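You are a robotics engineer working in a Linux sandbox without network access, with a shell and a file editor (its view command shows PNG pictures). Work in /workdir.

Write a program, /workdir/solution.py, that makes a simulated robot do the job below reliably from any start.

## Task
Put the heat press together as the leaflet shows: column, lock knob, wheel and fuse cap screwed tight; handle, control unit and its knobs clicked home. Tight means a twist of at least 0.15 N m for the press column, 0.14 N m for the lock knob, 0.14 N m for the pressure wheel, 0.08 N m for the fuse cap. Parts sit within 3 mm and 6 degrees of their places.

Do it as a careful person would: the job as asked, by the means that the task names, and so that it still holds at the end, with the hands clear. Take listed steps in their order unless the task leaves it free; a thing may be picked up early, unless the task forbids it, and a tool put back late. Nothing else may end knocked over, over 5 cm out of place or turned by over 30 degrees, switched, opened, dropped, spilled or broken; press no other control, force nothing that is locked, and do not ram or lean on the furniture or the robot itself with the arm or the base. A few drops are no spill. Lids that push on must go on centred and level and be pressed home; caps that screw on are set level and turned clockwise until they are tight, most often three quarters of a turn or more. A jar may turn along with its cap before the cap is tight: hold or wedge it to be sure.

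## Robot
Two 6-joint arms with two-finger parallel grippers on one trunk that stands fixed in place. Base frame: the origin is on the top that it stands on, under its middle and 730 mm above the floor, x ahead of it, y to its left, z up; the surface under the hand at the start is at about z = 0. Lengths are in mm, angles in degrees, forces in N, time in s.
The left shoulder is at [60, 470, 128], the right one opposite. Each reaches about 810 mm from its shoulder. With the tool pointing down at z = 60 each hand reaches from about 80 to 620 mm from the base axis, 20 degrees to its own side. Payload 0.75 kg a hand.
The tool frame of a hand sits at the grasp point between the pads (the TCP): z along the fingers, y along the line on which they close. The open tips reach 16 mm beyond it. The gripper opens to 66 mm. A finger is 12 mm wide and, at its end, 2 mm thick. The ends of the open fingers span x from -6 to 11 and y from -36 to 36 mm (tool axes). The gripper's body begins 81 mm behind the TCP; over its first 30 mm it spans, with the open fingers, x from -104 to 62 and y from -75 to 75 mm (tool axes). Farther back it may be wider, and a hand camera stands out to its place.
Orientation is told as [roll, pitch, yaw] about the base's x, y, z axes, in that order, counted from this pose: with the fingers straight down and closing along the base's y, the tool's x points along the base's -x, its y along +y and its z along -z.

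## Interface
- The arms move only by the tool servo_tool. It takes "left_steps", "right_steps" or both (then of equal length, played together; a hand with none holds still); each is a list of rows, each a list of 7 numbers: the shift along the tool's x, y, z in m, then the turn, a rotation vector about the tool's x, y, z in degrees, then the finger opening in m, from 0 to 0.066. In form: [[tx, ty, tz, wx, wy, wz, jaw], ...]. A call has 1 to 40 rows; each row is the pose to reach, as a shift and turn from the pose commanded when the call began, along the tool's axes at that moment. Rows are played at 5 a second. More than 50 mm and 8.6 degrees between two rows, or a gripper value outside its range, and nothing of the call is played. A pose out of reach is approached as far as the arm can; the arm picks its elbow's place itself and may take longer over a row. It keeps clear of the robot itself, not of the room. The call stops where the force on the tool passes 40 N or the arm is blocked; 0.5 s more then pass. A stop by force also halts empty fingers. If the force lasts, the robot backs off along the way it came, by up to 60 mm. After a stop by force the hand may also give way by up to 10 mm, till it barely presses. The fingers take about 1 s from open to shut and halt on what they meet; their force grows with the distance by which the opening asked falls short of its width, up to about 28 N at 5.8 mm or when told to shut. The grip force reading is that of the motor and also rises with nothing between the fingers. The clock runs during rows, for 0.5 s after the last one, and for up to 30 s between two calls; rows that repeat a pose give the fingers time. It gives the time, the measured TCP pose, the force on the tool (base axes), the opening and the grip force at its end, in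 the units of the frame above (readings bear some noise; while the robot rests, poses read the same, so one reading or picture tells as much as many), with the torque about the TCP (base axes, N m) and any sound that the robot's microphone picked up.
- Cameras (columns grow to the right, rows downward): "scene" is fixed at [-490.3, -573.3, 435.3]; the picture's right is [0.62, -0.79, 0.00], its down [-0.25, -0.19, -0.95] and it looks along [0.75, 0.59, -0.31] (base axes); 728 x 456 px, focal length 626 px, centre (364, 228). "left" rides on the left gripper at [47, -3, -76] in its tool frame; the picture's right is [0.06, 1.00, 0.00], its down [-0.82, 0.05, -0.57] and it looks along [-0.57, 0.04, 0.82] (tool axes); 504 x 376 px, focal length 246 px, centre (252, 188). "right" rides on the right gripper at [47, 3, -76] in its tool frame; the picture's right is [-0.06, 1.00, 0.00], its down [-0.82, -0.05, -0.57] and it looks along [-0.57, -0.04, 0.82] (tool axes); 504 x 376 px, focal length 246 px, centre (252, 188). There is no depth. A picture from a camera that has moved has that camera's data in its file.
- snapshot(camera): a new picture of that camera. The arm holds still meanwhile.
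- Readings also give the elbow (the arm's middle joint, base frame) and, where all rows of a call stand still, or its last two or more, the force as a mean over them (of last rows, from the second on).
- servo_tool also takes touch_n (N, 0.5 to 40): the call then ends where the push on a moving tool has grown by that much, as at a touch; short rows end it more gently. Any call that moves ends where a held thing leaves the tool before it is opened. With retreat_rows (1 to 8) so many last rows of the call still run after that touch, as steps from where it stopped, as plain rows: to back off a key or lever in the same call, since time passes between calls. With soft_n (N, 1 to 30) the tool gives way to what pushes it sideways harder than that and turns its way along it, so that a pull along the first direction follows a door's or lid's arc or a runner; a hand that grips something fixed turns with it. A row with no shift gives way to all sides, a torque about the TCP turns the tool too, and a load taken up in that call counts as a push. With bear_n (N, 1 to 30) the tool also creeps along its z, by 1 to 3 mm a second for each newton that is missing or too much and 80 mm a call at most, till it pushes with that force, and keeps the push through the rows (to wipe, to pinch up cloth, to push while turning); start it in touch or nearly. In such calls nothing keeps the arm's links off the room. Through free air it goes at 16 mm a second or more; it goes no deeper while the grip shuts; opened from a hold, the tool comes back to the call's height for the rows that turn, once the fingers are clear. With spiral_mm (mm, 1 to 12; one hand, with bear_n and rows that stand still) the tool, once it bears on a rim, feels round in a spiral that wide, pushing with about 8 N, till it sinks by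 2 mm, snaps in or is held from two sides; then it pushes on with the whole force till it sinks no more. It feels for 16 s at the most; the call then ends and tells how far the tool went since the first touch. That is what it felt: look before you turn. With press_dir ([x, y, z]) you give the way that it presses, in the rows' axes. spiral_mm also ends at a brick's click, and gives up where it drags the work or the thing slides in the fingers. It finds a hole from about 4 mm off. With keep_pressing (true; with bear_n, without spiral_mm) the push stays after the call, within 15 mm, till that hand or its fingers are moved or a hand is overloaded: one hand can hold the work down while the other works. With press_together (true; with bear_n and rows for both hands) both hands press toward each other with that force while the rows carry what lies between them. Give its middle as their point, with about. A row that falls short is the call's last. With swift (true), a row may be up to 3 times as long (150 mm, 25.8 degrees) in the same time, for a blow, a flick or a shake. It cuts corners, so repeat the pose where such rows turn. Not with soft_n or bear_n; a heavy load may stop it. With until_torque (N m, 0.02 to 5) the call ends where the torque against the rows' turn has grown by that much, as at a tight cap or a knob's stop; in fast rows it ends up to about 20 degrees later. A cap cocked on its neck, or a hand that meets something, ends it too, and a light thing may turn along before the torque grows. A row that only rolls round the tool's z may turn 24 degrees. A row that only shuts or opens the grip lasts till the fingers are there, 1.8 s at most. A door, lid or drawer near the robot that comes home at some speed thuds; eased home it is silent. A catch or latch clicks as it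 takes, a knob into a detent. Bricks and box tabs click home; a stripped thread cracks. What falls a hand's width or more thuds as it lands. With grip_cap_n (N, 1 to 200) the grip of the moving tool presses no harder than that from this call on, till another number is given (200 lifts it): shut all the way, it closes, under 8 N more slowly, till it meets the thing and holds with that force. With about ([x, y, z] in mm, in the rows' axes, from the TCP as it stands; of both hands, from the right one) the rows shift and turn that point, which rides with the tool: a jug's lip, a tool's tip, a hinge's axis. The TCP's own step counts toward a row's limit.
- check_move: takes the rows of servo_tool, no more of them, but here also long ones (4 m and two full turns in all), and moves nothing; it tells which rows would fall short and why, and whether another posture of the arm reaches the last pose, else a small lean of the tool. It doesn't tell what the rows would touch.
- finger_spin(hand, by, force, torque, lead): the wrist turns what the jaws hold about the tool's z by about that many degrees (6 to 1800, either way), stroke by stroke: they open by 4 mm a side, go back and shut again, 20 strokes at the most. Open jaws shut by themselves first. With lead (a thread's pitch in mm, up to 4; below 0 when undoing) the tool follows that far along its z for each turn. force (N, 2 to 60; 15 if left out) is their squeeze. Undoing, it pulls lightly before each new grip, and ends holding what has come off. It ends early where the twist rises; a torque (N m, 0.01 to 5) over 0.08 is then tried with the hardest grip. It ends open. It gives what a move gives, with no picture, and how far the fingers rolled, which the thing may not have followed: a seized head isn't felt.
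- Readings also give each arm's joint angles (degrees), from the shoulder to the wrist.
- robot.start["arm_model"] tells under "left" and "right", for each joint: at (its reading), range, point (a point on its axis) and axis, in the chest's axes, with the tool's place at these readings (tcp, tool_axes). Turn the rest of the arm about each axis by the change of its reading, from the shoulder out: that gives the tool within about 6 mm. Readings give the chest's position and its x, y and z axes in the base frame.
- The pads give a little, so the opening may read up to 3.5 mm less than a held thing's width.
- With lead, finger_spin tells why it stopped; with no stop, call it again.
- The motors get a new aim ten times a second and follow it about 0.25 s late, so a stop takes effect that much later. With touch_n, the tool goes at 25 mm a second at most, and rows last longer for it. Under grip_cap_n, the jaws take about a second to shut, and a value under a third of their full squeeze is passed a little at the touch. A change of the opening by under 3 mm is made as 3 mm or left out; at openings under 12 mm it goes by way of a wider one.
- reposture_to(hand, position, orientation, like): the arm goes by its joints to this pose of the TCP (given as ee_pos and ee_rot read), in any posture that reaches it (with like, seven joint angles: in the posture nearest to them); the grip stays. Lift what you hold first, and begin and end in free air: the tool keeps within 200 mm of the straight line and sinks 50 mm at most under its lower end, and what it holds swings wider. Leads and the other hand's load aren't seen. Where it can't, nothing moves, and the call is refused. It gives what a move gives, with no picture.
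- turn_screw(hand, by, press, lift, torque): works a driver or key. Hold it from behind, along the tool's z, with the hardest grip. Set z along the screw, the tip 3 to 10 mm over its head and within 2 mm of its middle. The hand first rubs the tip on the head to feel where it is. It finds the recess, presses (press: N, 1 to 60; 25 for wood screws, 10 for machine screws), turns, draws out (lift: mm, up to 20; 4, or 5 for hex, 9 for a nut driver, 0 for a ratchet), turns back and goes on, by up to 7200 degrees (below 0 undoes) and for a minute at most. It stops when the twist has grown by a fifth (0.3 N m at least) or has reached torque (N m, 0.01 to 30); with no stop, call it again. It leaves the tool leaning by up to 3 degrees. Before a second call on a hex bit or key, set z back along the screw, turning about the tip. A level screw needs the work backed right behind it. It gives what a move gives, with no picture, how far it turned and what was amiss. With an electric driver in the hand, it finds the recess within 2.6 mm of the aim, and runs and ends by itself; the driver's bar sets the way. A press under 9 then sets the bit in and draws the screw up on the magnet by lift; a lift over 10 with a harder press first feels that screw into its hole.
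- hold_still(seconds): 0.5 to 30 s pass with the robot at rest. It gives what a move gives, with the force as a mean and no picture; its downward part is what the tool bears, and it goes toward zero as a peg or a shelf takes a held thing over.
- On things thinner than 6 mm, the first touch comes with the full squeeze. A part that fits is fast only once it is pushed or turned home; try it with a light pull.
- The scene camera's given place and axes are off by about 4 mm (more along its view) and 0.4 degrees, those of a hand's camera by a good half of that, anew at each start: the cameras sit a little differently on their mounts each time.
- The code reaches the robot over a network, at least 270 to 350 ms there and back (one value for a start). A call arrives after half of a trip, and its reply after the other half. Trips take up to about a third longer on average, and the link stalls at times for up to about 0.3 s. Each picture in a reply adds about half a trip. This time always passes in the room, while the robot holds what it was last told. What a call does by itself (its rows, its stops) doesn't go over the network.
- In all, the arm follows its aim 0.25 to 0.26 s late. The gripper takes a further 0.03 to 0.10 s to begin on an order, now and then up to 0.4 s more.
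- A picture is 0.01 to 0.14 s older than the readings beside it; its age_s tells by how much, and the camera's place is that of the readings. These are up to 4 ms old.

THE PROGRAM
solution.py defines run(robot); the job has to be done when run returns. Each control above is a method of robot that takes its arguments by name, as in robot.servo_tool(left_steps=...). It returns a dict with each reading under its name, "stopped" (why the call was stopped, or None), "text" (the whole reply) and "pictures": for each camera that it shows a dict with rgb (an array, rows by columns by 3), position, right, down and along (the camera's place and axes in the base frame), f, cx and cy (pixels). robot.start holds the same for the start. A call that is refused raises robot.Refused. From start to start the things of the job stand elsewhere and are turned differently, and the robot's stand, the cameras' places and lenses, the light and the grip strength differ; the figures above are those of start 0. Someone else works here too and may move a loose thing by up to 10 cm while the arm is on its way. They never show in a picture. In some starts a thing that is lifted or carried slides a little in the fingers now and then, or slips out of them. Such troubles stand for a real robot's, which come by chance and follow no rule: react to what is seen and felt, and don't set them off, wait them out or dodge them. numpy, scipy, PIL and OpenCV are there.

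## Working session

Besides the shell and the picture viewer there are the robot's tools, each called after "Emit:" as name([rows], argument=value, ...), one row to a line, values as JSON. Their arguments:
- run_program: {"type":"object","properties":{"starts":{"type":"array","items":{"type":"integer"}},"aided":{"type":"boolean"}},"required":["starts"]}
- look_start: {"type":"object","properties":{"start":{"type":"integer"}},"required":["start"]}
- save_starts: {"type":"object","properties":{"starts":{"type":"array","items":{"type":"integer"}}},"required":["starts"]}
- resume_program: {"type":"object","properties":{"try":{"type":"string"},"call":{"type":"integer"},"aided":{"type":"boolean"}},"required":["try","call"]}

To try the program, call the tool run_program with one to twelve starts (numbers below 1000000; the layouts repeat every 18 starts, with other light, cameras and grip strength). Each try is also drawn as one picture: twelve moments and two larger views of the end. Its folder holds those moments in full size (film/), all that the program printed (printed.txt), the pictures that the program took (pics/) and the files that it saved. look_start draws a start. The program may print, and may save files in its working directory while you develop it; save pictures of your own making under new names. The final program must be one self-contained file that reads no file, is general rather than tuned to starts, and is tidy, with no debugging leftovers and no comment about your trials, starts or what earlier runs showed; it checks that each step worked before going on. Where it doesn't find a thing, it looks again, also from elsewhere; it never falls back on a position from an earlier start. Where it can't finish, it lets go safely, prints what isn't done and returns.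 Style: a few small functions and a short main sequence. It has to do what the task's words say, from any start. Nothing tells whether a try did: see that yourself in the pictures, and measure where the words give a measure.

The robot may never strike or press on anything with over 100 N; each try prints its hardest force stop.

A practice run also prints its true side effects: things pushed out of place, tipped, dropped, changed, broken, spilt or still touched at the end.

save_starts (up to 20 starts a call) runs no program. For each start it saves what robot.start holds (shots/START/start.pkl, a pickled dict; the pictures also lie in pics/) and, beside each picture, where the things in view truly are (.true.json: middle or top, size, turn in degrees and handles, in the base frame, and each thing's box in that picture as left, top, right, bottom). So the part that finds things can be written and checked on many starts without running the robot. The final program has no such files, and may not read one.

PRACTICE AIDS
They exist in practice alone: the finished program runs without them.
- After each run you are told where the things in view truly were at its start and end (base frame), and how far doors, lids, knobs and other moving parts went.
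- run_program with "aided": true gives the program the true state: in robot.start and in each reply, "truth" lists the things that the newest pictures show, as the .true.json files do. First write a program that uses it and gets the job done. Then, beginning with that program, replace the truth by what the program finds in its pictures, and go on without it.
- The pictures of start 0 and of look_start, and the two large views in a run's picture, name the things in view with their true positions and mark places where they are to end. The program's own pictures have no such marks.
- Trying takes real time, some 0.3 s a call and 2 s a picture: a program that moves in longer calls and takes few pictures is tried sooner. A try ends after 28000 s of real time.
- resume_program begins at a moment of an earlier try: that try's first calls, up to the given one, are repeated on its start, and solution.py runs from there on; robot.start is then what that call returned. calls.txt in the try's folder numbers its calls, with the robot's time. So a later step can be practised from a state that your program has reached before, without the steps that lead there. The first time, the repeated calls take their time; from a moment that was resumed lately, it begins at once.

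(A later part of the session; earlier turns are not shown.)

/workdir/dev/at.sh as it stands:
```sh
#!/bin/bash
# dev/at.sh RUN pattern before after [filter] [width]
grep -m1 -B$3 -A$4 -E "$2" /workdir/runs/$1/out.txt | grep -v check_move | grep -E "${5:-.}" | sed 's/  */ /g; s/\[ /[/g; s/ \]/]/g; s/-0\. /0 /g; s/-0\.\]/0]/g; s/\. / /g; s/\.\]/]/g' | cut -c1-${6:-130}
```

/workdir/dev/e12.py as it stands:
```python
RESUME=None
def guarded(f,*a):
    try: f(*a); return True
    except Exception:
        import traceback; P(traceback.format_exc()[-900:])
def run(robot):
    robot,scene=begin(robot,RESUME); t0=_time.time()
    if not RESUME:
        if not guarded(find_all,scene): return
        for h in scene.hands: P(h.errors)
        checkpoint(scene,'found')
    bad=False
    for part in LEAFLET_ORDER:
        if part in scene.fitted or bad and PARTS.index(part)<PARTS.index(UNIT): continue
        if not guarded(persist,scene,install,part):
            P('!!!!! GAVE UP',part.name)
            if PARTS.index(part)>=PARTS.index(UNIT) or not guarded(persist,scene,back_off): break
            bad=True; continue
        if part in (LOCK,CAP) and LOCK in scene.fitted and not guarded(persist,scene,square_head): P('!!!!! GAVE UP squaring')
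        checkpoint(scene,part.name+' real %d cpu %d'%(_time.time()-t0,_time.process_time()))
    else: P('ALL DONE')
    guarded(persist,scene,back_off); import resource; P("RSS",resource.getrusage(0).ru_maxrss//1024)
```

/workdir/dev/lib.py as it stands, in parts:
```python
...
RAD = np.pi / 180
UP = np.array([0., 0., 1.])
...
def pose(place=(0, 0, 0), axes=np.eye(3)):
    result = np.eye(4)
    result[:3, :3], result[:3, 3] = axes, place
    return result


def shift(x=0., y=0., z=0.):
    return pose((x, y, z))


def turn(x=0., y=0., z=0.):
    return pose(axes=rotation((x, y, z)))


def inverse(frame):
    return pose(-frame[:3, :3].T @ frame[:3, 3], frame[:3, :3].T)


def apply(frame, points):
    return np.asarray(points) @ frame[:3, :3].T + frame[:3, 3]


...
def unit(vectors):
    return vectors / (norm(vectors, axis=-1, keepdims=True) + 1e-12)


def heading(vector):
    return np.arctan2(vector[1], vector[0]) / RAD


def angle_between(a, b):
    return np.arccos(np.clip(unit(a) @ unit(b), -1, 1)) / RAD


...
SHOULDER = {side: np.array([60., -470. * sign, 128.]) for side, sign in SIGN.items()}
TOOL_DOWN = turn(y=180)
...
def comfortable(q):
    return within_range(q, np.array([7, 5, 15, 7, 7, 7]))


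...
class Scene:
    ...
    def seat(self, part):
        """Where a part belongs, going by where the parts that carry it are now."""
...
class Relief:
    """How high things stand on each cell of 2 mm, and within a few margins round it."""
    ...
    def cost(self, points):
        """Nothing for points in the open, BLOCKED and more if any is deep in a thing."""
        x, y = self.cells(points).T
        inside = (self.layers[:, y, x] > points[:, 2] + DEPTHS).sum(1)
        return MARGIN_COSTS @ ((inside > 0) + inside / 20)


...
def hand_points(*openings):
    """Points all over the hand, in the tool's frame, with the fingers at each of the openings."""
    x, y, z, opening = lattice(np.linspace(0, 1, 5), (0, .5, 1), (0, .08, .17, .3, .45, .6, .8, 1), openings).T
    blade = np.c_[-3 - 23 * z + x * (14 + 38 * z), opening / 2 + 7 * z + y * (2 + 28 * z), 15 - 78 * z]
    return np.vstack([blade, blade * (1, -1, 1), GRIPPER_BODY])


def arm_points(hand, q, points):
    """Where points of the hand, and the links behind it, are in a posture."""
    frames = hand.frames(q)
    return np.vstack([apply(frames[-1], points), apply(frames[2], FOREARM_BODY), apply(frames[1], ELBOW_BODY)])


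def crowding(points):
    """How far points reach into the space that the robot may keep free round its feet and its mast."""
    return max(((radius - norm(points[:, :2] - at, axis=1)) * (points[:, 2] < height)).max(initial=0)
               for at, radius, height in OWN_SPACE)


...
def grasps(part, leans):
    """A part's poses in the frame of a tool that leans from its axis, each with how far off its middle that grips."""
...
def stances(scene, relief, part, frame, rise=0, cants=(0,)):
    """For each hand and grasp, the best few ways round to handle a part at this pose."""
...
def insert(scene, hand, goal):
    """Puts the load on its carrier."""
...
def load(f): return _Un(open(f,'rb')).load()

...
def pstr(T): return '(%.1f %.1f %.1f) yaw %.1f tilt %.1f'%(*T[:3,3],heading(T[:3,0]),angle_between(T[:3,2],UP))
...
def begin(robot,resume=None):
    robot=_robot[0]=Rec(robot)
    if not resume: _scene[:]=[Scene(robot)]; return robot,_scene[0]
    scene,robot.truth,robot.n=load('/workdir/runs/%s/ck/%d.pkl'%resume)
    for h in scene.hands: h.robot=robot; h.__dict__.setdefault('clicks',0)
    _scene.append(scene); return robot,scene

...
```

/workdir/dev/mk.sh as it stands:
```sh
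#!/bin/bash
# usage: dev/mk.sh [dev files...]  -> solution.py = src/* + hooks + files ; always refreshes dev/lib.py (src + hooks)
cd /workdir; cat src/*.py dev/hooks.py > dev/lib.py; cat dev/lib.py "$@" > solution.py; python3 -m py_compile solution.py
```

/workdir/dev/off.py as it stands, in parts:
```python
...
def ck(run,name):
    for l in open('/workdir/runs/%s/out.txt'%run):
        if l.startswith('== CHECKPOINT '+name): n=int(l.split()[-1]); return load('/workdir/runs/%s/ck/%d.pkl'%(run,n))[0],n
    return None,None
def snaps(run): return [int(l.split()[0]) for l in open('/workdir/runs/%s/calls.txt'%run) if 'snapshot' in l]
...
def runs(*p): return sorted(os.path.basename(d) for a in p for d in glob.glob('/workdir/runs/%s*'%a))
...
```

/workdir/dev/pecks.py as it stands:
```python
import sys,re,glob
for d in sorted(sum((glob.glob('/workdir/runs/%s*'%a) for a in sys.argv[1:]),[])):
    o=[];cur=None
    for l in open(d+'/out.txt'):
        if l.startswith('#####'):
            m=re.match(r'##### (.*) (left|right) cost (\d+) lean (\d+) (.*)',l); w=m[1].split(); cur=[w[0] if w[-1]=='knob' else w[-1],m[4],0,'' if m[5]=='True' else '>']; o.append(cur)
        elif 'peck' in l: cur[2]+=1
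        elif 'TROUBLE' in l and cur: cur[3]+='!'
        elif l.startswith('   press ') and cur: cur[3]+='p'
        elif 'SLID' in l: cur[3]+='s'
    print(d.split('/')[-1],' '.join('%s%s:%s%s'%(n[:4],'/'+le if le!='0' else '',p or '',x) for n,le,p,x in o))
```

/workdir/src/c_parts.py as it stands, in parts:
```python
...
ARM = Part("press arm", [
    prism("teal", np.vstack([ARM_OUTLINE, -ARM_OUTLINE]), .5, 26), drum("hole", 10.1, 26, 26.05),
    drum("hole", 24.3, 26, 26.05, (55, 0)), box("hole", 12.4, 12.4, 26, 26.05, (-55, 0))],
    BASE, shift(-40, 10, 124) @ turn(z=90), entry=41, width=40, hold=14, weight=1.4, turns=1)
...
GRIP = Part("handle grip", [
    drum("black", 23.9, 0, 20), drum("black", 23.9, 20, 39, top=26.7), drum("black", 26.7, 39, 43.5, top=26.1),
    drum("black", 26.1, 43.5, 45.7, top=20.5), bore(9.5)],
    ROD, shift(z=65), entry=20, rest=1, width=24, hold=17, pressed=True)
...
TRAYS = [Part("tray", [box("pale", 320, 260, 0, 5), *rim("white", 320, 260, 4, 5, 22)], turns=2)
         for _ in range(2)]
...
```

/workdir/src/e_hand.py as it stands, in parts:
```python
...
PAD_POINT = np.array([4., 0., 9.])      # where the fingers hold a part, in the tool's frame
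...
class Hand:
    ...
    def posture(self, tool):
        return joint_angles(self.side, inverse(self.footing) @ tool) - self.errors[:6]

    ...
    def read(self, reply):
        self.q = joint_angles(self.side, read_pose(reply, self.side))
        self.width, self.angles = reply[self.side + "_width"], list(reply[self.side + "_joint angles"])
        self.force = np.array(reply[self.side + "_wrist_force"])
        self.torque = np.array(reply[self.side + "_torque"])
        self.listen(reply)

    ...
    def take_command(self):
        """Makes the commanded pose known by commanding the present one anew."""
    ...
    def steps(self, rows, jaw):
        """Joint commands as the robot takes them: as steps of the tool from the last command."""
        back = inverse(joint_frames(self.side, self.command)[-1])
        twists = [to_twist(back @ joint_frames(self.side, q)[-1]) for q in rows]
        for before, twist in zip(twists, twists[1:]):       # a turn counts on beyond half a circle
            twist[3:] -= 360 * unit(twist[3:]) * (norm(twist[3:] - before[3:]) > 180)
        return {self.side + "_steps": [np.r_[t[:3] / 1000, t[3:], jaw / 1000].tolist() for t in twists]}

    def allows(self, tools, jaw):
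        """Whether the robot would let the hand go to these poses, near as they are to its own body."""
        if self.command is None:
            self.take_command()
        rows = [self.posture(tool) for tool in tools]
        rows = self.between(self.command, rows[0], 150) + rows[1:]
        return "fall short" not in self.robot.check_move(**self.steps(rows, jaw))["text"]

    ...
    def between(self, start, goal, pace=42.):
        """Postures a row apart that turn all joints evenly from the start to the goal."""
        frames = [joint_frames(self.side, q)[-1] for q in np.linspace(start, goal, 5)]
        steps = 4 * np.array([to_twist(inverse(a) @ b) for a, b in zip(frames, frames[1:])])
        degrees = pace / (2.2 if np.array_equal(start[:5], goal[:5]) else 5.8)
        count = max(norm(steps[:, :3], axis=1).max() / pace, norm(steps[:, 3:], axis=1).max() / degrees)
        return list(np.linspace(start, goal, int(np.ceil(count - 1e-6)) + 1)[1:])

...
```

```bash
cd /workdir && cat > /tmp/p2.py <<'E'
import sys; sys.path.insert(0,'/workdir/dev')
from off import *
for run in runs('036_start47','037_start51'):
    sc,n=ck(run,'coil spring'); part=ARM
    for h in sc.hands: h.shunned=[]; h.clicks=0
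    print(run,pstr(sc.poses[ARM]),pstr(sc.seat(ARM)),[pstr(f) for s,f in sc.fixtures[2:]],[pstr(sc.poses[t]) for t in TRAYS])
    relief=Relief(sc,but=part)
    takes=stances(sc,relief,part,sc.poses[part]); fits=stances(sc,relief,part,sc.seat(part),part.entry+18)
    for t,f in zip(takes,fits):
        t,f=t[0],f[0]
        if t.cost+f.cost<900: print('  ',t.hand.side,'x %.0f'%apply(inverse(t.grasp),PAD_POINT)[0],'cam %.0f'%(inverse(t.grasp)@t.hand.mount)[0,3],'lean %.0f'%angle_between(t.grasp[:3,2],-UP),'%.0f %.0f'%(t.cost,f.cost))
E
python3 /tmp/p2.py | awk '/^0/{print;n=0;next} n++<14{print}' | cut -c1-330
```

```text
036_start47 (454.7 374.5 5.1) yaw 88.7 tilt 0.1 (307.9 36.4 124.0) yaw 96.4 tilt 0.0 ['(441.6 256.0 5.1) yaw -1.4 tilt 0.1'] ['(327.8 350.8 -0.5) yaw 178.8 tilt 0.2', '(341.4 -250.8 0.0) yaw -0.4 tilt 0.1']
   left x 25 cam 47 lean 40 320 31
   left x 25 cam 31 lean 30 314 24
   left x 25 cam 14 lean 20 298 17
   left x 25 cam -3 lean 10 306 11
   left x 25 cam -18 lean 0 300 5
   left x 25 cam -32 lean 10 306 15
   left x 25 cam 53 lean 10 297 13
   left x 25 cam 68 lean 0 292 1
   left x 25 cam 82 lean 10 299 7
   left x 25 cam 95 lean 20 292 13
   left x 25 cam 105 lean 30 316 21
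   left x 25 cam 113 lean 40 323 29
   left x 25 cam 118 lean 50 324 38
   left x 25 cam 121 lean 60 432 47
037_start51 (474.5 268.0 5.5) yaw 90.2 tilt 0.0 (358.9 -30.4 123.9) yaw 6.6 tilt 0.0 ['(464.9 148.7 5.4) yaw -0.0 tilt 0.1'] ['(348.1 241.0 0.1) yaw 0.4 tilt 0.1', '(353.7 -347.6 -0.1) yaw 0.3 tilt 0.2']
   left x 25 cam -70 lean 50 336 247
   left x 25 cam 3 lean 40 341 38
   left x 0 cam -90 lean 40 453 186
   left x -0 cam -95 lean 50 499 190
   left x 0 cam -22 lean 40 507 185
```

```bash
cd /workdir && dev/mk.sh dev/e12.py
```

```text
(no output)
```

Emit:
run_program(starts=[39,42,43,44,45,46,48,49,51,22], aided=true)

```text
start 39: the program ran to its end; ended at 2756 s after 1257 calls; force stops 2, the hardest at 40 N; side effects: none; picture: runs/041_start39/film.png
truly, at the start (base frame, mm): heat press base middle [333.0, 125.0, 25.0], turned -86.0 degrees; lower platen middle [161.0, 318.0, 10.0], turned 100.0 degrees; silicone pad middle [311.0, 505.0, 11.0], turned -89.0 degrees; heater head middle [396.0, 507.0, 54.0], turned -89.0 degrees; coil spring middle [230.0, 344.0, 18.0], turned -138.0 degrees; spacer tube middle [290.0, 406.0, 45.0], turned 146.0 degrees; press arm middle [471.0, 484.0, 18.0], turned 1.0 degrees; fuse middle [385.0, -235.0, 21.0], turned -90.0 degrees; press column middle [464.0, 364.0, 73.0], turned -89.0 degrees; lock knob middle [70.0, -248.0, 12.0], turned 123.0 degrees; pressure wheel middle [264.0, -217.0, 17.0], turned 56.0 degrees; handle rod middle [460.0, -235.0, 48.0], turned -90.0 degrees; handle grip middle [61.0, -74.0, 13.0], turned -139.0 degrees; control unit middle [425.0, -75.0, 34.0], turned -90.0 degrees; heat knob middle [315.0, -70.0, 13.0], turned -90.0 degrees; time knob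 middle [457.0, -310.0, 8.0], turned -97.0 degrees
truly, at the end (base frame, mm): heat press base middle [333.0, 125.0, 25.0], turned -86.0 degrees; lower platen middle [285.0, 161.0, 50.0], turned 95.0 degrees; silicone pad middle [286.0, 161.0, 62.0], turned 95.0 degrees; heater head middle [285.0, 162.0, 117.0], turned -87.0 degrees; coil spring middle [285.0, 161.0, 111.0], turned -75.0 degrees; spacer tube middle [395.0, 169.0, 85.0], turned 151.0 degrees; press arm middle [340.0, 166.0, 137.0], turned -86.0 degrees; lock knob middle [395.0, 169.0, 162.0], turned 174.0 degrees; pressure wheel middle [285.0, 162.0, 162.0], turned 74.0 degrees; handle rod middle [339.0, 166.0, 175.0], turned 50.0 degrees; handle grip middle [339.0, 166.0, 220.0], turned 113.0 degrees; control unit middle [329.0, 46.0, 42.0], turned -86.0 degrees; heat knob middle [293.0, 44.0, 68.0], turned -117.0 degrees; time knob middle [331.0, 46.0, 68.0], turned -106.0 degrees; fuse cap middle [367.0, 49.0, 66.0], turned 60.0 degrees; platen tray middle [347.0, 454.0, 10.0], turned -89.0 degrees

start 42: the program ran to its end; ended at 2563 s after 1144 calls; force stops 2, the hardest at 40 N; side effects: none; picture: runs/041_start42/film.png
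truly, at the start (base frame, mm): heat press base middle [330.0, 112.0, 25.0], turned -96.0 degrees; lower platen middle [265.0, 425.0, 15.0], turned 15.0 degrees; silicone pad middle [320.0, 335.0, 11.0], turned -4.0 degrees; heater head middle [400.0, 442.0, 54.0], turned -90.0 degrees; coil spring middle [50.0, 328.0, 13.0], turned 47.0 degrees; spacer tube middle [109.0, 264.0, 40.0], turned 29.0 degrees; press arm middle [475.0, 417.0, 18.0], turned 0.0 degrees; fuse middle [385.0, -285.0, 21.0], turned -90.0 degrees; press column middle [465.0, 298.0, 73.0], turned -90.0 degrees; lock knob middle [52.0, -92.0, 12.0], turned -155.0 degrees; pressure wheel middle [264.0, -93.0, 17.0], turned 34.0 degrees; handle rod middle [460.0, -285.0, 48.0], turned -90.0 degrees; handle grip middle [124.0, -290.0, 13.0], turned -98.0 degrees; control unit middle [425.0, -125.0, 34.0], turned -90.0 degrees; heat knob middle [331.0, -108.0, 13.0], turned 50.0 degrees; time knob middle [369.0, -180.0, 13.0], turned -19.0 degrees
truly, at the end (base frame, mm): heat press base middle [330.0, 112.0, 25.0], turned -96.0 degrees; lower platen middle [290.0, 157.0, 50.0], turned -96.0 degrees; silicone pad middle [290.0, 156.0, 62.0], turned -96.0 degrees; heater head middle [290.0, 157.0, 117.0], turned -98.0 degrees; coil spring middle [290.0, 157.0, 111.0], turned 113.0 degrees; spacer tube middle [399.0, 144.0, 85.0], turned 69.0 degrees; press arm middle [344.0, 151.0, 137.0], turned -96.0 degrees; press column middle [399.0, 144.0, 99.0], turned -110.0 degrees; lock knob middle [399.0, 144.0, 162.0], turned 121.0 degrees; pressure wheel middle [290.0, 157.0, 162.0], turned 70.0 degrees; handle rod middle [344.0, 151.0, 175.0], turned -171.0 degrees; handle grip middle [344.0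, 151.0, 220.0], turned -112.0 degrees; control unit middle [311.0, 36.0, 42.0], turned -96.0 degrees; heat knob middle [276.0, 40.0, 68.0], turned -30.0 degrees; time knob middle [313.0, 35.0, 68.0], turned 4.0 degrees; fuse cap middle [349.0, 31.0, 66.0], turned -149.0 degrees

start 43: the program ran to its end; ended at 3069 s after 1337 calls; force stops 1, the hardest at 41 N; side effects: none; picture: runs/041_start43/film.png
truly, at the start (base frame, mm): heat press base middle [316.0, 32.0, 25.0], turned -166.0 degrees; lower platen middle [232.0, 392.0, 15.0], turned -90.0 degrees; silicone pad middle [315.0, 392.0, 11.0], turned -90.0 degrees; heater head middle [400.0, 392.0, 54.0], turned -90.0 degrees; coil spring middle [309.0, 279.0, 18.0], turned 153.0 degrees; spacer tube middle [58.0, 282.0, 40.0], turned 2.0 degrees; press arm middle [475.0, 367.0, 18.0], turned 0.0 degrees; fuse middle [385.0, -335.0, 21.0], turned -90.0 degrees; press column middle [465.0, 248.0, 73.0], turned -90.0 degrees; lock knob middle [112.0, -114.0, 12.0], turned -2.0 degrees; pressure wheel middle [83.0, -247.0, 12.0], turned 125.0 degrees; handle grip middle [231.0, -272.0, 18.0], turned -41.0 degrees; control unit middle [425.0, -175.0, 34.0], turned -90.0 degrees; heat knob middle [315.0, -170.0, 13.0], turned -90.0 degrees; time knob middle [330.0, -235.0, 13.0], turned -139.0 degrees; fuse cap middle [482.0, -284.0, 12.0], turned -120.0 degrees
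truly, at the end (base frame, mm): heat press base middle [316.0, 32.0, 25.0], turned -166.0 degrees; lower platen middle [344.0, 86.0, 50.0], turned 15.0 degrees; silicone pad middle [344.0, 85.0, 62.0], turned 15.0 degrees; heater head middle [344.0, 85.0, 117.0], turned -166.0 degrees; coil spring middle [343.0, 86.0, 111.0], turned 150.0 degrees; spacer tube middle [371.0, -21.0, 85.0], turned -175.0 degrees; press arm middle [357.0, 32.0, 137.0], turned -166.0 degrees; lock knob middle [371.0, -21.0, 162.0], turned -49.0 degrees; pressure wheel middle [344.0, 85.0, 162.0], turned -71.0 degrees; handle rod middle [357.0, 32.0, 175.0], turned -44.0 degrees; handle grip middle [357.0, 32.0, 220.0], turned -98.0 degrees; control unit middle [238.0, 23.0, 42.0], turned -166.0 degrees; heat knob middle [230.0, 58.0, 68.0], turned -77.0 degrees; time knob middle [239.0, 21.0, 68.0], turned -111.0 degrees; fuse cap middle [248.0, -14.0, 66.0], turned -25.0 degrees; platen tray middle [350.0, 340.0, 10.0], turned -90.0 degrees

start 44: the program ran to its end; ended at 2746 s after 1227 calls; force stops 1, the hardest at 40 N; side effects: none; picture: runs/041_start44/film.png
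truly, at the start (base frame, mm): heat press base middle [348.0, 76.0, 25.0], turned -96.0 degrees; lower platen middle [232.0, 442.0, 15.0], turned -90.0 degrees; silicone pad middle [315.0, 442.0, 11.0], turned -90.0 degrees; heater head middle [400.0, 442.0, 54.0], turned -90.0 degrees; coil spring middle [127.0, 291.0, 13.0], turned -40.0 degrees; spacer tube middle [239.0, 290.0, 45.0], turned 20.0 degrees; press arm middle [475.0, 417.0, 18.0], turned 0.0 degrees; fuse middle [385.0, -285.0, 21.0], turned -90.0 degrees; press column middle [465.0, 298.0, 73.0], turned -90.0 degrees; lock knob middle [210.0, -150.0, 17.0], turned -93.0 degrees; pressure wheel middle [144.0, -220.0, 12.0], turned 151.0 degrees; handle rod middle [460.0, -285.0, 48.0], turned -90.0 degrees; handle grip middle [216.0, -100.0, 18.0], turned 102.0 degrees; control unit middle [425.0, -125.0, 34.0], turned -90.0 degrees; heat knob middle [281.0, -86.0, 13.0], turned -137.0 degrees; time knob middle [342.0, -257.0, 13.0], turned 121.0 degrees
truly, at the end (base frame, mm): heat press base middle [348.0, 76.0, 25.0], turned -96.0 degrees; lower platen middle [307.0, 120.0, 50.0], turned -95.0 degrees; silicone pad middle [308.0, 121.0, 62.0], turned -95.0 degrees; heater head middle [307.0, 121.0, 117.0], turned -96.0 degrees; coil spring middle [307.0, 121.0, 111.0], turned -75.0 degrees; spacer tube middle [417.0, 109.0, 85.0], turned 15.0 degrees; press arm middle [362.0, 115.0, 137.0], turned -96.0 degrees; lock knob middle [417.0, 110.0, 162.0], turned -86.0 degrees; pressure wheel middle [307.0, 121.0, 162.0], turned -66.0 degrees; handle rod middle [362.0, 115.0, 175.0], turned 69.0 degrees; handle grip middle [362.0, 115.0, 220.0], turned -81.0 degrees; control unit middle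 [330.0, -1.0, 42.0], turned -96.0 degrees; heat knob middle [295.0, 3.0, 68.0], turned 111.0 degrees; fuse cap middle [368.0, -5.0, 66.0], turned -92.0 degrees; platen tray middle [350.0, 390.0, 10.0], turned -90.0 degrees; control tray middle [350.0, -196.0, 13.0], turned -91.0 degrees

start 45: the program ran to its end; ended at 2480 s after 1179 calls; force stops 0; side effects: none; picture: runs/041_start45/film.png
truly, at the start (base frame, mm): heat press base middle [346.0, 66.0, 25.0], turned -93.0 degrees; lower platen middle [232.0, 392.0, 15.0], turned -90.0 degrees; silicone pad middle [315.0, 392.0, 11.0], turned -90.0 degrees; heater head middle [403.0, 362.0, 54.0], turned -87.0 degrees; coil spring middle [245.0, 300.0, 18.0], turned -143.0 degrees; spacer tube middle [130.0, 322.0, 40.0], turned 145.0 degrees; press arm middle [475.0, 367.0, 18.0], turned 0.0 degrees; fuse middle [385.0, -335.0, 21.0], turned -90.0 degrees; press column middle [465.0, 248.0, 73.0], turned -90.0 degrees; lock knob middle [270.0, -229.0, 17.0], turned 8.0 degrees; pressure wheel middle [121.0, -140.0, 12.0], turned -79.0 degrees; handle grip middle [132.0, -354.0, 13.0], turned -116.0 degrees; control unit middle [425.0, -175.0, 34.0], turned -90.0 degrees; heat knob middle [474.0, -86.0, 8.0], turned -93.0 degrees; time knob middle [318.0, -281.0, 13.0], turned 56.0 degrees; fuse cap middle [376.0, -420.0, 7.0], turned -117.0 degrees
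truly, at the end (base frame, mm): heat press base middle [346.0, 66.0, 25.0], turned -93.0 degrees; lower platen middle [303.0, 108.0, 50.0], turned -92.0 degrees; heater head middle [303.0, 108.0, 117.0], turned -93.0 degrees; coil spring middle [302.0, 107.0, 111.0], turned -100.0 degrees; spacer tube middle [413.0, 103.0, 85.0], turned -36.0 degrees; press arm middle [358.0, 105.0, 137.0], turned -93.0 degrees; lock knob middle [413.0, 103.0, 162.0], turned 33.0 degrees; pressure wheel middle [303.0, 108.0, 162.0], turned -22.0 degrees; handle rod middle [358.0, 105.0, 175.0], turned 162.0 degrees; handle grip middle [132.0, -354.0, 13.0], turned -116.0 degrees; control unit middle [333.0, -12.0, 42.0], turned -93.0 degrees; heat knob middle [297.0, -10.0, 68.0], turned -171.0 degrees; time knob middle [335.0, -12.0, 68.0], turned 53.0 degrees; fuse cap middle [371.0, -13.0, 66.0], turned -135.0 degrees; platen tray middle [350.0, 340.0, 10.0], turned -90.0 degrees; control tray middle [350.0, -250.0, 13.0], turned -90.0 degrees

start 46: the program ran to its end; ended at 2970 s after 1296 calls; force stops 1, the hardest at 40 N; side effects: none; picture: runs/041_start46/film.png
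truly, at the start (base frame, mm): heat press base middle [366.0, 57.0, 25.0], turned 99.0 degrees; lower platen middle [232.0, 392.0, 15.0], turned -90.0 degrees; silicone pad middle [315.0, 392.0, 11.0], turned -90.0 degrees; heater head middle [400.0, 392.0, 54.0], turned -90.0 degrees; coil spring middle [313.0, 309.0, 18.0], turned 6.0 degrees; spacer tube middle [284.0, 248.0, 45.0], turned 10.0 degrees; press arm middle [475.0, 367.0, 18.0], turned 0.0 degrees; fuse middle [376.0, -327.0, 21.0], turned -90.0 degrees; press column middle [465.0, 248.0, 73.0], turned -90.0 degrees; pressure wheel middle [235.0, -129.0, 17.0], turned 107.0 degrees; handle rod middle [451.0, -327.0, 48.0], turned -90.0 degrees; handle grip middle [218.0, -245.0, 18.0], turned 8.0 degrees; control unit middle [415.0, -167.0, 34.0], turned -90.0 degrees; heat knob middle [304.0, -163.0, 13.0], turned -90.0 degrees; fuse cap middle [302.0, -322.0, 12.0], turned 128.0 degrees; control tray middle [340.0, -243.0, 13.0], turned -90.0 degrees
truly, at the end (base frame, mm): heat press base middle [366.0, 57.0, 25.0], turned 99.0 degrees; lower platen middle [417.0, 24.0, 50.0], turned 100.0 degrees; silicone pad middle [416.0, 24.0, 62.0], turned 100.0 degrees; heater head middle [417.0, 23.0, 117.0], turned 99.0 degrees; coil spring middle [417.0, 23.0, 111.0], turned -15.0 degrees; spacer tube middle [308.0, 7.0, 85.0], turned 18.0 degrees; press arm middle [362.0, 15.0, 137.0], turned 98.0 degrees; press column middle [308.0, 7.0, 99.0], turned -127.0 degrees; lock knob middle [308.0, 7.0, 162.0], turned -51.0 degrees; pressure wheel middle [417.0, 23.0, 162.0], turned 145.0 degrees; handle rod middle [363.0, 15.0, 175.0], turned -52.0 degrees; handle grip middle [363.0, 15.0, 220.0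], turned 172.0 degrees; control unit middle [364.0, 136.0, 42.0], turned 99.0 degrees; heat knob middle [399.0, 141.0, 68.0], turned -51.0 degrees; time knob middle [362.0, 135.0, 68.0], turned -50.0 degrees; fuse cap middle [326.0, 130.0, 66.0], turned -55.0 degrees

start 48: the program ran to its end; ended at 2653 s after 1194 calls; force stops 1, the hardest at 40 N; side effects: none; picture: runs/041_start48/film.png
truly, at the start (base frame, mm): heat press base middle [299.0, 4.0, 25.0], turned 165.0 degrees; lower platen middle [232.0, 342.0, 15.0], turned -90.0 degrees; silicone pad middle [315.0, 342.0, 11.0], turned -90.0 degrees; heater head middle [400.0, 342.0, 54.0], turned -90.0 degrees; coil spring middle [112.0, 215.0, 13.0], turned 47.0 degrees; spacer tube middle [303.0, 214.0, 45.0], turned 42.0 degrees; press arm middle [475.0, 317.0, 18.0], turned 0.0 degrees; fuse middle [385.0, -385.0, 21.0], turned -90.0 degrees; press column middle [465.0, 198.0, 73.0], turned -90.0 degrees; lock knob middle [228.0, -263.0, 17.0], turned -113.0 degrees; handle rod middle [460.0, -385.0, 48.0], turned -90.0 degrees; handle grip middle [238.0, -366.0, 18.0], turned 132.0 degrees; control unit middle [425.0, -225.0, 34.0], turned -90.0 degrees; heat knob middle [315.0, -220.0, 13.0], turned -90.0 degrees; time knob middle [365.0, -345.0, 13.0], turned 63.0 degrees; fuse cap middle [339.0, -284.0, 12.0], turned 1.0 degrees
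truly, at the end (base frame, mm): heat press base middle [299.0, 4.0, 25.0], turned 165.0 degrees; lower platen middle [350.0, 37.0, 50.0], turned -14.0 degrees; silicone pad middle [350.0, 36.0, 62.0], turned -14.0 degrees; heater head middle [351.0, 36.0, 117.0], turned 165.0 degrees; coil spring middle [350.0, 36.0, 111.0], turned 92.0 degrees; spacer tube middle [322.0, -70.0, 85.0], turned 22.0 degrees; press arm middle [336.0, -17.0, 137.0], turned 164.0 degrees; lock knob middle [321.0, -70.0, 162.0], turned -90.0 degrees; pressure wheel middle [351.0, 36.0, 162.0], turned 25.0 degrees; handle rod middle [336.0, -16.0, 175.0], turned -45.0 degrees; handle grip middle [336.0, -16.0, 220.0], turned -158.0 degrees; control unit middle [227.0, 33.0, 42.0], turned 165.0 degrees; heat knob middle [236.0, 68.0, 68.0], turned -59.0 degrees; time knob middle [226.0, 31.0, 68.0], turned 63.0 degrees; fuse cap middle [217.0, -4.0, 66.0], turned 32.0 degrees; control tray middle [350.0, -300.0, 13.0], turned -90.0 degrees

start 49: the program ran to its end; ended at 2887 s after 1298 calls; force stops 2, the hardest at 40 N; side effects: none; picture: runs/041_start49/film.png
truly, at the start (base frame, mm): heat press base middle [348.0, 66.0, 25.0], turned -8.0 degrees; lower platen middle [227.0, 407.0, 15.0], turned -91.0 degrees; silicone pad middle [310.0, 406.0, 11.0], turned -91.0 degrees; heater head middle [395.0, 404.0, 54.0], turned -91.0 degrees; coil spring middle [48.0, 232.0, 13.0], turned 5.0 degrees; spacer tube middle [317.0, 312.0, 45.0], turned -168.0 degrees; press arm middle [470.0, 377.0, 18.0], turned -1.0 degrees; press column middle [457.0, 259.0, 73.0], turned -91.0 degrees; lock knob middle [59.0, -129.0, 12.0], turned -115.0 degrees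; pressure wheel middle [83.0, -280.0, 12.0], turned -80.0 degrees; handle rod middle [460.0, -335.0, 48.0], turned -90.0 degrees; handle grip middle [255.0, -177.0, 18.0], turned -145.0 degrees; control unit middle [425.0, -175.0, 34.0], turned -90.0 degrees; heat knob middle [322.0, -150.0, 13.0], turned 5.0 degrees; time knob middle [334.0, -295.0, 13.0], turned 119.0 degrees; fuse cap middle [313.0, -415.0, 7.0], turned 2.0 degrees
truly, at the end (base frame, mm): heat press base middle [348.0, 66.0, 25.0], turned -8.0 degrees; lower platen middle [302.0, 27.0, 50.0], turned 173.0 degrees; silicone pad middle [302.0, 27.0, 62.0], turned -8.0 degrees; heater head middle [302.0, 26.0, 117.0], turned 171.0 degrees; coil spring middle [303.0, 26.0, 111.0], turned 74.0 degrees; spacer tube middle [318.0, 135.0, 85.0], turned -175.0 degrees; press arm middle [310.0, 81.0, 137.0], turned -8.0 degrees; lock knob middle [318.0, 136.0, 162.0], turned 132.0 degrees; pressure wheel middle [302.0, 26.0, 162.0], turned 120.0 degrees; handle rod middle [310.0, 81.0, 175.0], turned -37.0 degrees; handle grip middle [310.0, 80.0, 220.0], turned -105.0 degrees; control unit middle [424.0, 45.0, 42.0], turned -8.0 degrees; heat knob middle [419.0, 9.0, 68.0], turned -1.0 degrees; time knob middle [424.0, 47.0, 68.0], turned -15.0 degrees; fuse cap middle [429.0, 82.0, 66.0], turned -22.0 degrees; platen tray middle [344.0, 353.0, 10.0], turned -91.0 degrees

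start 51: the program ran to its end; ended at 2838 s after 1303 calls; force stops 2, the hardest at 40 N; side effects: none; picture: runs/041_start51/film.png
truly, at the start (base frame, mm): heat press base middle [351.0, -70.0, 25.0], turned -86.0 degrees; lower platen middle [28.0, 206.0, 10.0], turned 65.0 degrees; silicone pad middle [315.0, 292.0, 11.0], turned -90.0 degrees; heater head middle [400.0, 292.0, 54.0], turned -90.0 degrees; coil spring middle [237.0, 319.0, 18.0], turned 13.0 degrees; spacer tube middle [298.0, 174.0, 45.0], turned -33.0 degrees; press arm middle [475.0, 267.0, 18.0], turned 0.0 degrees; fuse middle [385.0, -435.0, 21.0], turned -90.0 degrees; press column middle [465.0, 148.0, 73.0], turned -90.0 degrees; lock knob middle [124.0, -329.0, 12.0], turned 179.0 degrees; pressure wheel middle [12.0, -336.0, 12.0], turned 101.0 degrees; handle rod middle [460.0, -435.0, 48.0], turned -90.0 degrees; handle grip middle [69.0, -225.0, 13.0], turned -168.0 degrees; control unit middle [425.0, -275.0, 34.0], turned -90.0 degrees; heat knob middle [315.0, -270.0, 13.0], turned -90.0 degrees; time knob middle [270.0, -513.0, 8.0], turned 127.0 degrees
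truly, at the end (base frame, mm): heat press base middle [351.0, -70.0, 25.0], turned -86.0 degrees; lower platen middle [303.0, -34.0, 50.0], turned 95.0 degrees; silicone pad middle [304.0, -34.0, 62.0], turned -85.0 degrees; heater head middle [303.0, -34.0, 117.0], turned -86.0 degrees; coil spring middle [303.0, -34.0, 111.0], turned 0.0 degrees; spacer tube middle [413.0, -26.0, 85.0], turned -41.0 degrees; press arm middle [358.0, -30.0, 137.0], turned -86.0 degrees; press column middle [413.0, -26.0, 99.0], turned -114.0 degrees; lock knob middle [413.0, -26.0, 162.0], turned -44.0 degrees; pressure wheel middle [303.0, -34.0, 162.0], turned -136.0 degrees; handle rod middle [358.0, -30.0, 175.0], turned -39.0 degrees; handle grip middle [358.0, -30.0, 220.0], turned -17.0 degrees; control unit middle [347.0, -149.0, 42.0], turned -86.0 degrees; heat knob middle [311.0, -151.0, 68.0], turned -100.0 degrees; time knob middle [349.0, -149.0, 68.0], turned 103.0 degrees; fuse cap middle [384.0, -146.0, 66.0], turned -83.0 degrees

start 22: the program ran to its end; ended at 2901 s after 1319 calls; force stops 3, the hardest at 41 N; side effects: none; picture: runs/041_start22/film.png
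truly, at the start (base frame, mm): heat press base middle [366.0, 93.0, 25.0], turned -172.0 degrees; lower platen middle [235.0, 441.0, 15.0], turned -90.0 degrees; silicone pad middle [315.0, 341.0, 11.0], turned 94.0 degrees; heater head middle [365.0, 480.0, 54.0], turned 3.0 degrees; coil spring middle [122.0, 289.0, 13.0], turned -40.0 degrees; spacer tube middle [145.0, 310.0, 17.0], turned -118.0 degrees; press arm middle [478.0, 417.0, 18.0], turned 0.0 degrees; fuse middle [385.0, -285.0, 21.0], turned -90.0 degrees; press column middle [474.0, 297.0, 73.0], turned -90.0 degrees; lock knob middle [135.0, -127.0, 12.0], turned -63.0 degrees; pressure wheel middle [104.0, -323.0, 12.0], turned 87.0 degrees; handle grip middle [136.0, -46.0, 13.0], turned -157.0 degrees; control unit middle [425.0, -125.0, 34.0], turned -90.0 degrees; heat knob middle [292.0, -114.0, 13.0], turned -11.0 degrees; time knob middle [302.0, -365.0, 8.0], turned 99.0 degrees; fuse cap middle [436.0, -181.0, 12.0], turned -73.0 degrees
truly, at the end (base frame, mm): heat press base middle [366.0, 93.0, 25.0], turned -172.0 degrees; lower platen middle [400.0, 143.0, 50.0], turned 9.0 degrees; silicone pad middle [399.0, 143.0, 62.0], turned -171.0 degrees; heater head middle [400.0, 143.0, 117.0], turned 8.0 degrees; coil spring middle [400.0, 143.0, 111.0], turned -18.0 degrees; spacer tube middle [415.0, 34.0, 85.0], turned -99.0 degrees; press arm middle [407.0, 88.0, 137.0], turned -172.0 degrees; press column middle [415.0, 34.0, 99.0], turned -129.0 degrees; lock knob middle [415.0, 34.0, 162.0], turned 4.0 degrees; pressure wheel middle [400.0, 143.0, 162.0], turned 174.0 degrees; handle rod middle [407.0, 88.0, 175.0], turned 174.0 degrees; handle grip middle [407.0, 88.0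, 220.0], turned 159.0 degrees; control unit middle [288.0, 92.0, 42.0], turned -172.0 degrees; heat knob middle [283.0, 128.0, 68.0], turned -4.0 degrees; time knob middle [288.0, 90.0, 68.0], turned 147.0 degrees; fuse cap middle [293.0, 55.0, 66.0], turned -51.0 degrees
```

```bash
cd /workdir; python3 dev/pecks.py 041; grep -H '!!!!!' runs/041*/out.txt | sed 's/runs.041_start//; s/.out.txt:!!!!!//' | cut -c1-120; grep -c "pop" runs/041*/out.txt | tr '\n' ' ' | sed 's/runs.041_start//g; s/.out.txt//g'
```

```text
041_start22 colu/20:1 tube/60:2 plat:1 pad:1 head:1 spri:1s arm/10:3 whee/20:> whee:1 lock/20:1 rod/50:1 grip/90:1 unit/20:1p fuse/10:1p time/20:1 heat/20:1 cap/10:1
041_start39 colu:1 tube:1 plat:> plat:1 pad:1 head:1 spri:1s arm/20:2 whee/40:1 lock/30:1s rod/60:1 grip/130:> grip/50:1s unit/10:1 fuse/20:1p time/10:1 heat/10:1 cap/20:1
041_start42 colu:1 tube:1 plat:1 pad:1 head:1 spri:1s arm:2 whee/10:1 lock/50:1s rod/50:1 grip/60:1 unit:1p fuse/10:1p time/10:1 heat:1 cap/10:1
041_start43 colu/20:1 tube/30:1s plat/40:1ss pad:! pad:1 head:1 spri:1s arm/10:3 whee/30:1 lock/20:1s rod/30:1 grip/50:1 unit:s! unit:1s fuse:2p time:1 heat/10:1 cap:1s
041_start44 colu:1 tube/10:2 plat/30:1 pad:! pad:1 head:1 spri:1 arm:2 whee/40:1 lock/30:! lock/20:! lock/20:1s rod/50:1 grip/60:2 unit:1 fuse/10:1p time:1 heat/30:1 cap/10:1
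041_start45 colu:1 tube/10:1 plat/10:1 pad:1 head:1 spri:! spri:1s arm:2 whee/20:1 lock/50:1s rod/40:1!!!!! unit:1 fuse/10:1p time:1 heat:1 cap:1
041_start46 colu/10:1 tube/20:1 plat/10:1 pad/10:1 head/20:1 spri/20:1s arm/10:2 whee/20:1s lock/10:1 rod/30:1 grip/70:1 unit:> unit:1 fuse/40:1p time:> time:! time:1 heat/30:1 cap/40:1
041_start48 colu/30:1 tube/30:1 plat/20:1 pad/10:1 head:1 spri/10:1s arm/20:2 whee/30:1 lock:1 rod/20:1 grip/50:1s unit:3 fuse:2sp time:1 heat/10:1 cap:1
041_start49 colu:1 tube:1 plat/40:2s pad:1 head:1 spri:1s arm:3 whee/20:1 lock/40:1 rod/30:1 grip/60:1 unit:> unit:! unit:1 fuse/40:1p!p time/30:1 heat/20:1 cap/30:1
041_start51 colu/30:1 tube/30:2 plat:1 pad:1 head/20:1 spri/20:2s arm/10:> arm/20:3 whee/40:1 lock/20:1 rod/20:1 grip/70:1 unit:1 fuse:1p time:1 heat:1 cap:1
43 TROUBLE 338 the silicone pad is not where it was
43 TROUBLE 982 the right hand was stopped on its way
44 TROUBLE 298 the silicone pad is not where it was
44 TROUBLE 584 the fingers missed the lock knob
44 TROUBLE 600 the fingers missed the lock knob
45 TROUBLE 345 the fingers missed the coil spring
45 TROUBLE 776 neither hand can take the handle grip to its place
45 TROUBLE 808 neither hand can take the handle grip to its place
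45 TROUBLE 839 neither hand can take the handle grip to its place
45 TROUBLE 870 neither hand can take the handle grip to its place
45 TROUBLE 901 neither hand can take the handle grip to its place
45 GAVE UP handle grip
46 TROUBLE 1131 the time knob is not where it was
49 TROUBLE 951 the fingers missed the control unit
49 TROUBLE 1104 the fuse does not go home
22:1 39:0 42:0 43:0 44:1 45:0 46:0 48:0 49:0 51:0 
```

```bash
cd /workdir && dev/at.sh 041_start45 'TROUBLE 776' 4 0; cat > /tmp/p3.py <<'E'
import sys; sys.path.insert(0,'/workdir/dev')
from off import *
run='041_start45'; n=[s for s in snaps(run) if s>776][0]-1; print(n)
sc=load('runs/%s/ck/%d.pkl'%(run,n))[0]; part=GRIP
T=sc.poses[part]; print(T[:3,3],T[:3,2],[pstr(sc.poses[t]) for t in TRAYS])
relief=Relief(sc,but=part)
for t in sorted(sum(stances(sc,relief,part,T),[]))[:14]:
    tool=t.source@inverse(t.grasp); print(t.hand.side,'%.0f'%t.cost,'z',tool[:3,2],'y',tool[:3,1],'crowd %.0f'%crowding(apply(tool,hand_points(34))),t.hand.posture(tool).round())
E
python3 /tmp/p3.py
```

```text
== CHECKPOINT handle rod real 2108 cpu 143 call 746
 751 locate handle grip: 0.68 s0.88 q0.77 (134 -348) L144 | 0.53 s0.88 q0.60 (134 -348) L-36 | 0.27 s0.35 q0.77 (134 -348) L145
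 751 see handle grip q0.96 n76 d[1.7 0.6 0.2 -2.2 0 0] err [1 5.6 0.4] tilt 86/90.0
 751 see handle grip q0.80 n73 d[1.2 0.7 -0.3 0.3 0 0] err [0.8 5.1 0.3] tilt 86/90.0
!!!!! TROUBLE 776 neither hand can take the handle grip to its place
780
[ 151.85 -361.75   13.25] [-0.83  0.56  0.  ] ['(354.8 346.0 0.1) yaw 0.1 tilt 0.0', '(349.4 -241.9 1.0) yaw 0.3 tilt 0.2']
right 59 z [-0.42 -0.01 -0.91] y [ 0.54  0.8  -0.26] crowd 30 [ 34. -10. 150.  15.  61.  63.]
right 61 z [-0.42 -0.01 -0.91] y [-0.54 -0.8   0.26] crowd 29 [  36.  -11.  151.   16.   61. -115.]
right 92 z [-0.29 -0.11 -0.95] y [ 0.54  0.8  -0.26] crowd 30 [ 45. -13. 151.   8.  58.  77.]
right 145 z [ 0.53 -0.36 -0.77] y [0.56 0.83 0.  ] crowd 48 [101.  -5. 154. -30.  65. 158.]
right 254 z [-0.53  0.36 -0.77] y [0.56 0.83 0.  ] crowd 48 [ 11.  -4. 154.  30.  63.  25.]
right 257 z [-0.53  0.36 -0.77] y [-0.56 -0.83 -0.  ] crowd 50 [  12.   -6.  154.   31.   64. -154.]
right 258 z [-0.54  0.1  -0.84] y [ 0.54  0.8  -0.26] crowd 28 [ 26.  -5. 149.  21.  64.  52.]
right 260 z [-0.54  0.1  -0.84] y [-0.54 -0.8   0.26] crowd 28 [  27.   -6.  150.   21.   64. -127.]
right 284 z [-0.64  0.2  -0.74] y [-0.54 -0.8   0.26] crowd 26 [  20.    1.  148.   25.   69. -136.]
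right 301 z [ 0.53 -0.36 -0.77] y [-0.56 -0.83 -0.  ] crowd 45 [102.  -3. 153. -30.  64. -21.]
right 307 z [ 0.29 -0.47 -0.84] y [-0.54 -0.8   0.26] crowd 27 [ 87.  -4. 149. -20.  64. -48.]
right 310 z [ 0.29 -0.47 -0.84] y [ 0.54  0.8  -0.26] crowd 27 [ 85.  -5. 149. -21.  65. 131.]
right 313 z [-0.64  0.2  -0.74] y [ 0.54  0.8  -0.26] crowd 26 [ 18.   2. 148.  25.  68.  42.]
right 313 z [ 0.63 -0.43 -0.64] y [0.56 0.83 0.  ] crowd 41 [106.   4. 151. -32.  70. 165.]
```

```bash
cd /workdir && cat > dev/e17.py <<'E'
def run(robot):
    robot,fresh=begin(robot)
    sc=load('/workdir/runs/041_start45/ck/780.pkl')[0]; part=GRIP; T=sc.poses[part]
    h=fresh.hands[1]; h.errors=sc.hands[1].errors; sc.hands=fresh.hands
    relief=Relief(sc,but=part); part.spins=[turn(z=k*7.5) for k in range(48)]
    out=[]
    for g,_ in grasps(part,range(-130,131,10)):
        for s in part.spins:
            tool=T@s@inverse(g); pts=hand_points(part.opening,part.width+4)
            if tool[2,2]<-.6 and abs(tool[2,1])<.55 and comfortable(q:=h.posture(tool)):
                out.append((relief.cost(arm_points(h,q,pts)),crowding(apply(tool,pts)),tool))
    out=[o for o in out if o[0]<400 and o[1]<31]
    for c,cr,tool in sorted(out,key=lambda o:o[0])[:22]:
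        d=unit(SHOULDER['right'][:2]-tool[:2,3])
        ok=''.join('.Y'[h.allows([shift(*k*d,z)@tool for z in (38,19,-3)],34)] for k in (-5,0,5,10,15))
        ok2=''.join('.Y'[h.allows([shift(*5*d,z)@tool],34)] for z in (38,19,-3))
        print('%3.0f crowd %2.0f cant %3.0f lean %3.0f low %.1f'%(c,cr,np.arcsin(tool[2,1])/RAD,np.arcsin(tool[2,0])/RAD,apply(tool,hand_points(34))[:,2].min()),ok,ok2,h.posture(tool).round())
E
dev/mk.sh dev/e17.py
```

```text
(no output)
```

Emit:
run_program(starts=[45], aided=true)

```text
start 45: the program ran to its end; ended at 66 s after 177 calls; force stops 0; side effects: none; picture: runs/042_start45/film.png
truly, at the start (base frame, mm): heat press base middle [346.0, 66.0, 25.0], turned -93.0 degrees; lower platen middle [232.0, 392.0, 15.0], turned -90.0 degrees; silicone pad middle [315.0, 392.0, 11.0], turned -90.0 degrees; heater head middle [403.0, 362.0, 54.0], turned -87.0 degrees; coil spring middle [245.0, 300.0, 18.0], turned -143.0 degrees; spacer tube middle [130.0, 322.0, 40.0], turned 145.0 degrees; press arm middle [475.0, 367.0, 18.0], turned 0.0 degrees; fuse middle [385.0, -335.0, 21.0], turned -90.0 degrees; press column middle [465.0, 248.0, 73.0], turned -90.0 degrees; lock knob middle [270.0, -229.0, 17.0], turned 8.0 degrees; pressure wheel middle [121.0, -140.0, 12.0], turned -79.0 degrees; handle grip middle [132.0, -354.0, 13.0], turned -116.0 degrees; control unit middle [425.0, -175.0, 34.0], turned -90.0 degrees; heat knob middle [474.0, -86.0, 8.0], turned -93.0 degrees; time knob middle [318.0, -281.0, 13.0], turned 56.0 degrees; fuse cap middle [376.0, -420.0, 7.0], turned -117.0 degrees
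truly, at the end (base frame, mm): heat press base middle [346.0, 66.0, 25.0], turned -93.0 degrees; lower platen middle [232.0, 392.0, 15.0], turned -90.0 degrees; silicone pad middle [315.0, 392.0, 11.0], turned -90.0 degrees; heater head middle [403.0, 362.0, 54.0], turned -87.0 degrees; coil spring middle [245.0, 300.0, 18.0], turned -143.0 degrees; spacer tube middle [130.0, 322.0, 40.0], turned 145.0 degrees; press arm middle [475.0, 367.0, 18.0], turned 0.0 degrees; fuse middle [385.0, -335.0, 21.0], turned -90.0 degrees; press column middle [465.0, 248.0, 73.0], turned -90.0 degrees; lock knob middle [270.0, -229.0, 17.0], turned 8.0 degrees; pressure wheel middle [121.0, -140.0, 12.0], turned -79.0 degrees; handle grip middle [132.0, -354.0, 13.0], turned -116.0 degrees; control unit middle [425.0, -175.0, 34.0], turned -90.0 degrees; heat knob middle [474.0, -86.0, 8.0], turned -93.0 degrees; time knob middle [318.0, -281.0, 13.0], turned 56.0 degrees; fuse cap middle [376.0, -420.0, 7.0], turned -117.0 degrees
  6 crowd 16 cant -22 lean   0 low 0.4 ..... ... [ 55.  -8. 147.  -0.  63.  91.]
  6 crowd 16 cant  22 lean  -0 low 0.4 ..... ... [ 58.  -8. 147.   0.  63. -87.]
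  7 crowd 30 cant -15 lean -10 low 1.5 ..... ... [ 66. -13. 151.  -9.  59. 106.]
  7 crowd 30 cant  15 lean  10 low 1.5 ..... ... [ 69. -13. 151.  -8.  59. -72.]
  7 crowd 30 cant -15 lean  19 low 0.6 ..... ... [ 34. -10. 150.  15.  61.  63.]
  7 crowd 29 cant -15 lean -19 low 0.6 ..... ... [ 77. -10. 150. -16.  61. 120.]
  7 crowd 30 cant -15 lean   0 low 2.5 ..... ... [ 55. -15. 151.  -0.  58.  91.]
  7 crowd 29 cant  15 lean  19 low 0.6 ..... ... [ 79.  -9. 150. -15.  61. -59.]
  7 crowd 30 cant  15 lean  -0 low 2.5 ..... ... [ 58. -15. 151.   0.  58. -87.]
  7 crowd 30 cant  15 lean -10 low 1.5 ..... ... [  47.  -14.  151.    9.   59. -101.]
  7 crowd 29 cant  15 lean -19 low 0.6 ..... ... [  36.  -11.  151.   16.   61. -115.]
  7 crowd 30 cant -15 lean  10 low 1.5 ..... ... [ 45. -13. 151.   8.  58.  77.]
201 crowd 27 cant -15 lean -29 low -0.1 ..... ... [ 85.  -5. 149. -21.  65. 131.]
201 crowd 27 cant  15 lean  29 low -0.1 ..... ... [ 87.  -4. 149. -20.  64. -48.]
201 crowd 28 cant  15 lean -29 low -0.1 ..... ... [  27.   -6.  150.   21.   64. -127.]
202 crowd 28 cant -15 lean  29 low -0.1 ..... ... [ 26.  -5. 149.  21.  64.  52.]
210 crowd 24 cant -15 lean -38 low -0.4 ..... ... [ 93.   1. 148. -25.  69. 140.]
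219 crowd 16 cant -22 lean  -9 low -0.6 ..... ... [ 65.  -7. 147.  -7.  63. 103.]
219 crowd 16 cant  22 lean   9 low -0.6 ..... ... [ 67.  -7. 147.  -6.  63. -75.]
219 crowd 16 cant -22 lean   9 low -0.6 ..... ... [ 46.  -7. 147.   7.  63.  79.]
219 crowd 16 cant  22 lean  -9 low -0.6 ..... ... [ 48.  -7. 147.   7.  63. -99.]
220 crowd 20 cant -15 lean -48 low -0.6 ..... ... [ 99.   8. 146. -28.  73. 147.]
```

```bash
cd /workdir && python3 - <<'E'
s=open('dev/e17.py').read()
s=s[:s.index("    for c,cr,tool in sorted")]+'''    def why(tool):
        if h.command is None: h.take_command()
        rows=h.between(h.command,h.posture(tool),150)
        t=robot.check_move(**h.steps(rows,34))['text']
        return '%d rows: '%len(rows)+t[:230].replace('\\n',' ') if 'fall short' in t else 'ok'
    c,cr,tool=sorted(out,key=lambda o:o[0])[0]; d=unit(SHOULDER['right'][:2]-tool[:2,3])
    for k in (0,-10,-20,-30,-40,-60): print(k,why(shift(*k*d,0)@tool))
    p=tool[:3,3]; a=heading(-d)
    for spin in (0,90,180):
        for lean in (0,10,20,30,40,50):
            t=pose(p)@turn(z=a)@turn(y=lean)@turn(z=spin*.9)@TOOL_DOWN
            print('spin',spin,'lean',lean,'crowd %.0f'%crowding(apply(t,hand_points(34))),h.posture(t).round()[1:],''.join('.Y'[why(shift(*k*d,0)@t)=='ok'] for k in (-40,-20,-10,0,10,20)))
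'''
open('dev/e17.py','w').write(s)
E
dev/mk.sh dev/e17.py
```

```text
(no output)
```

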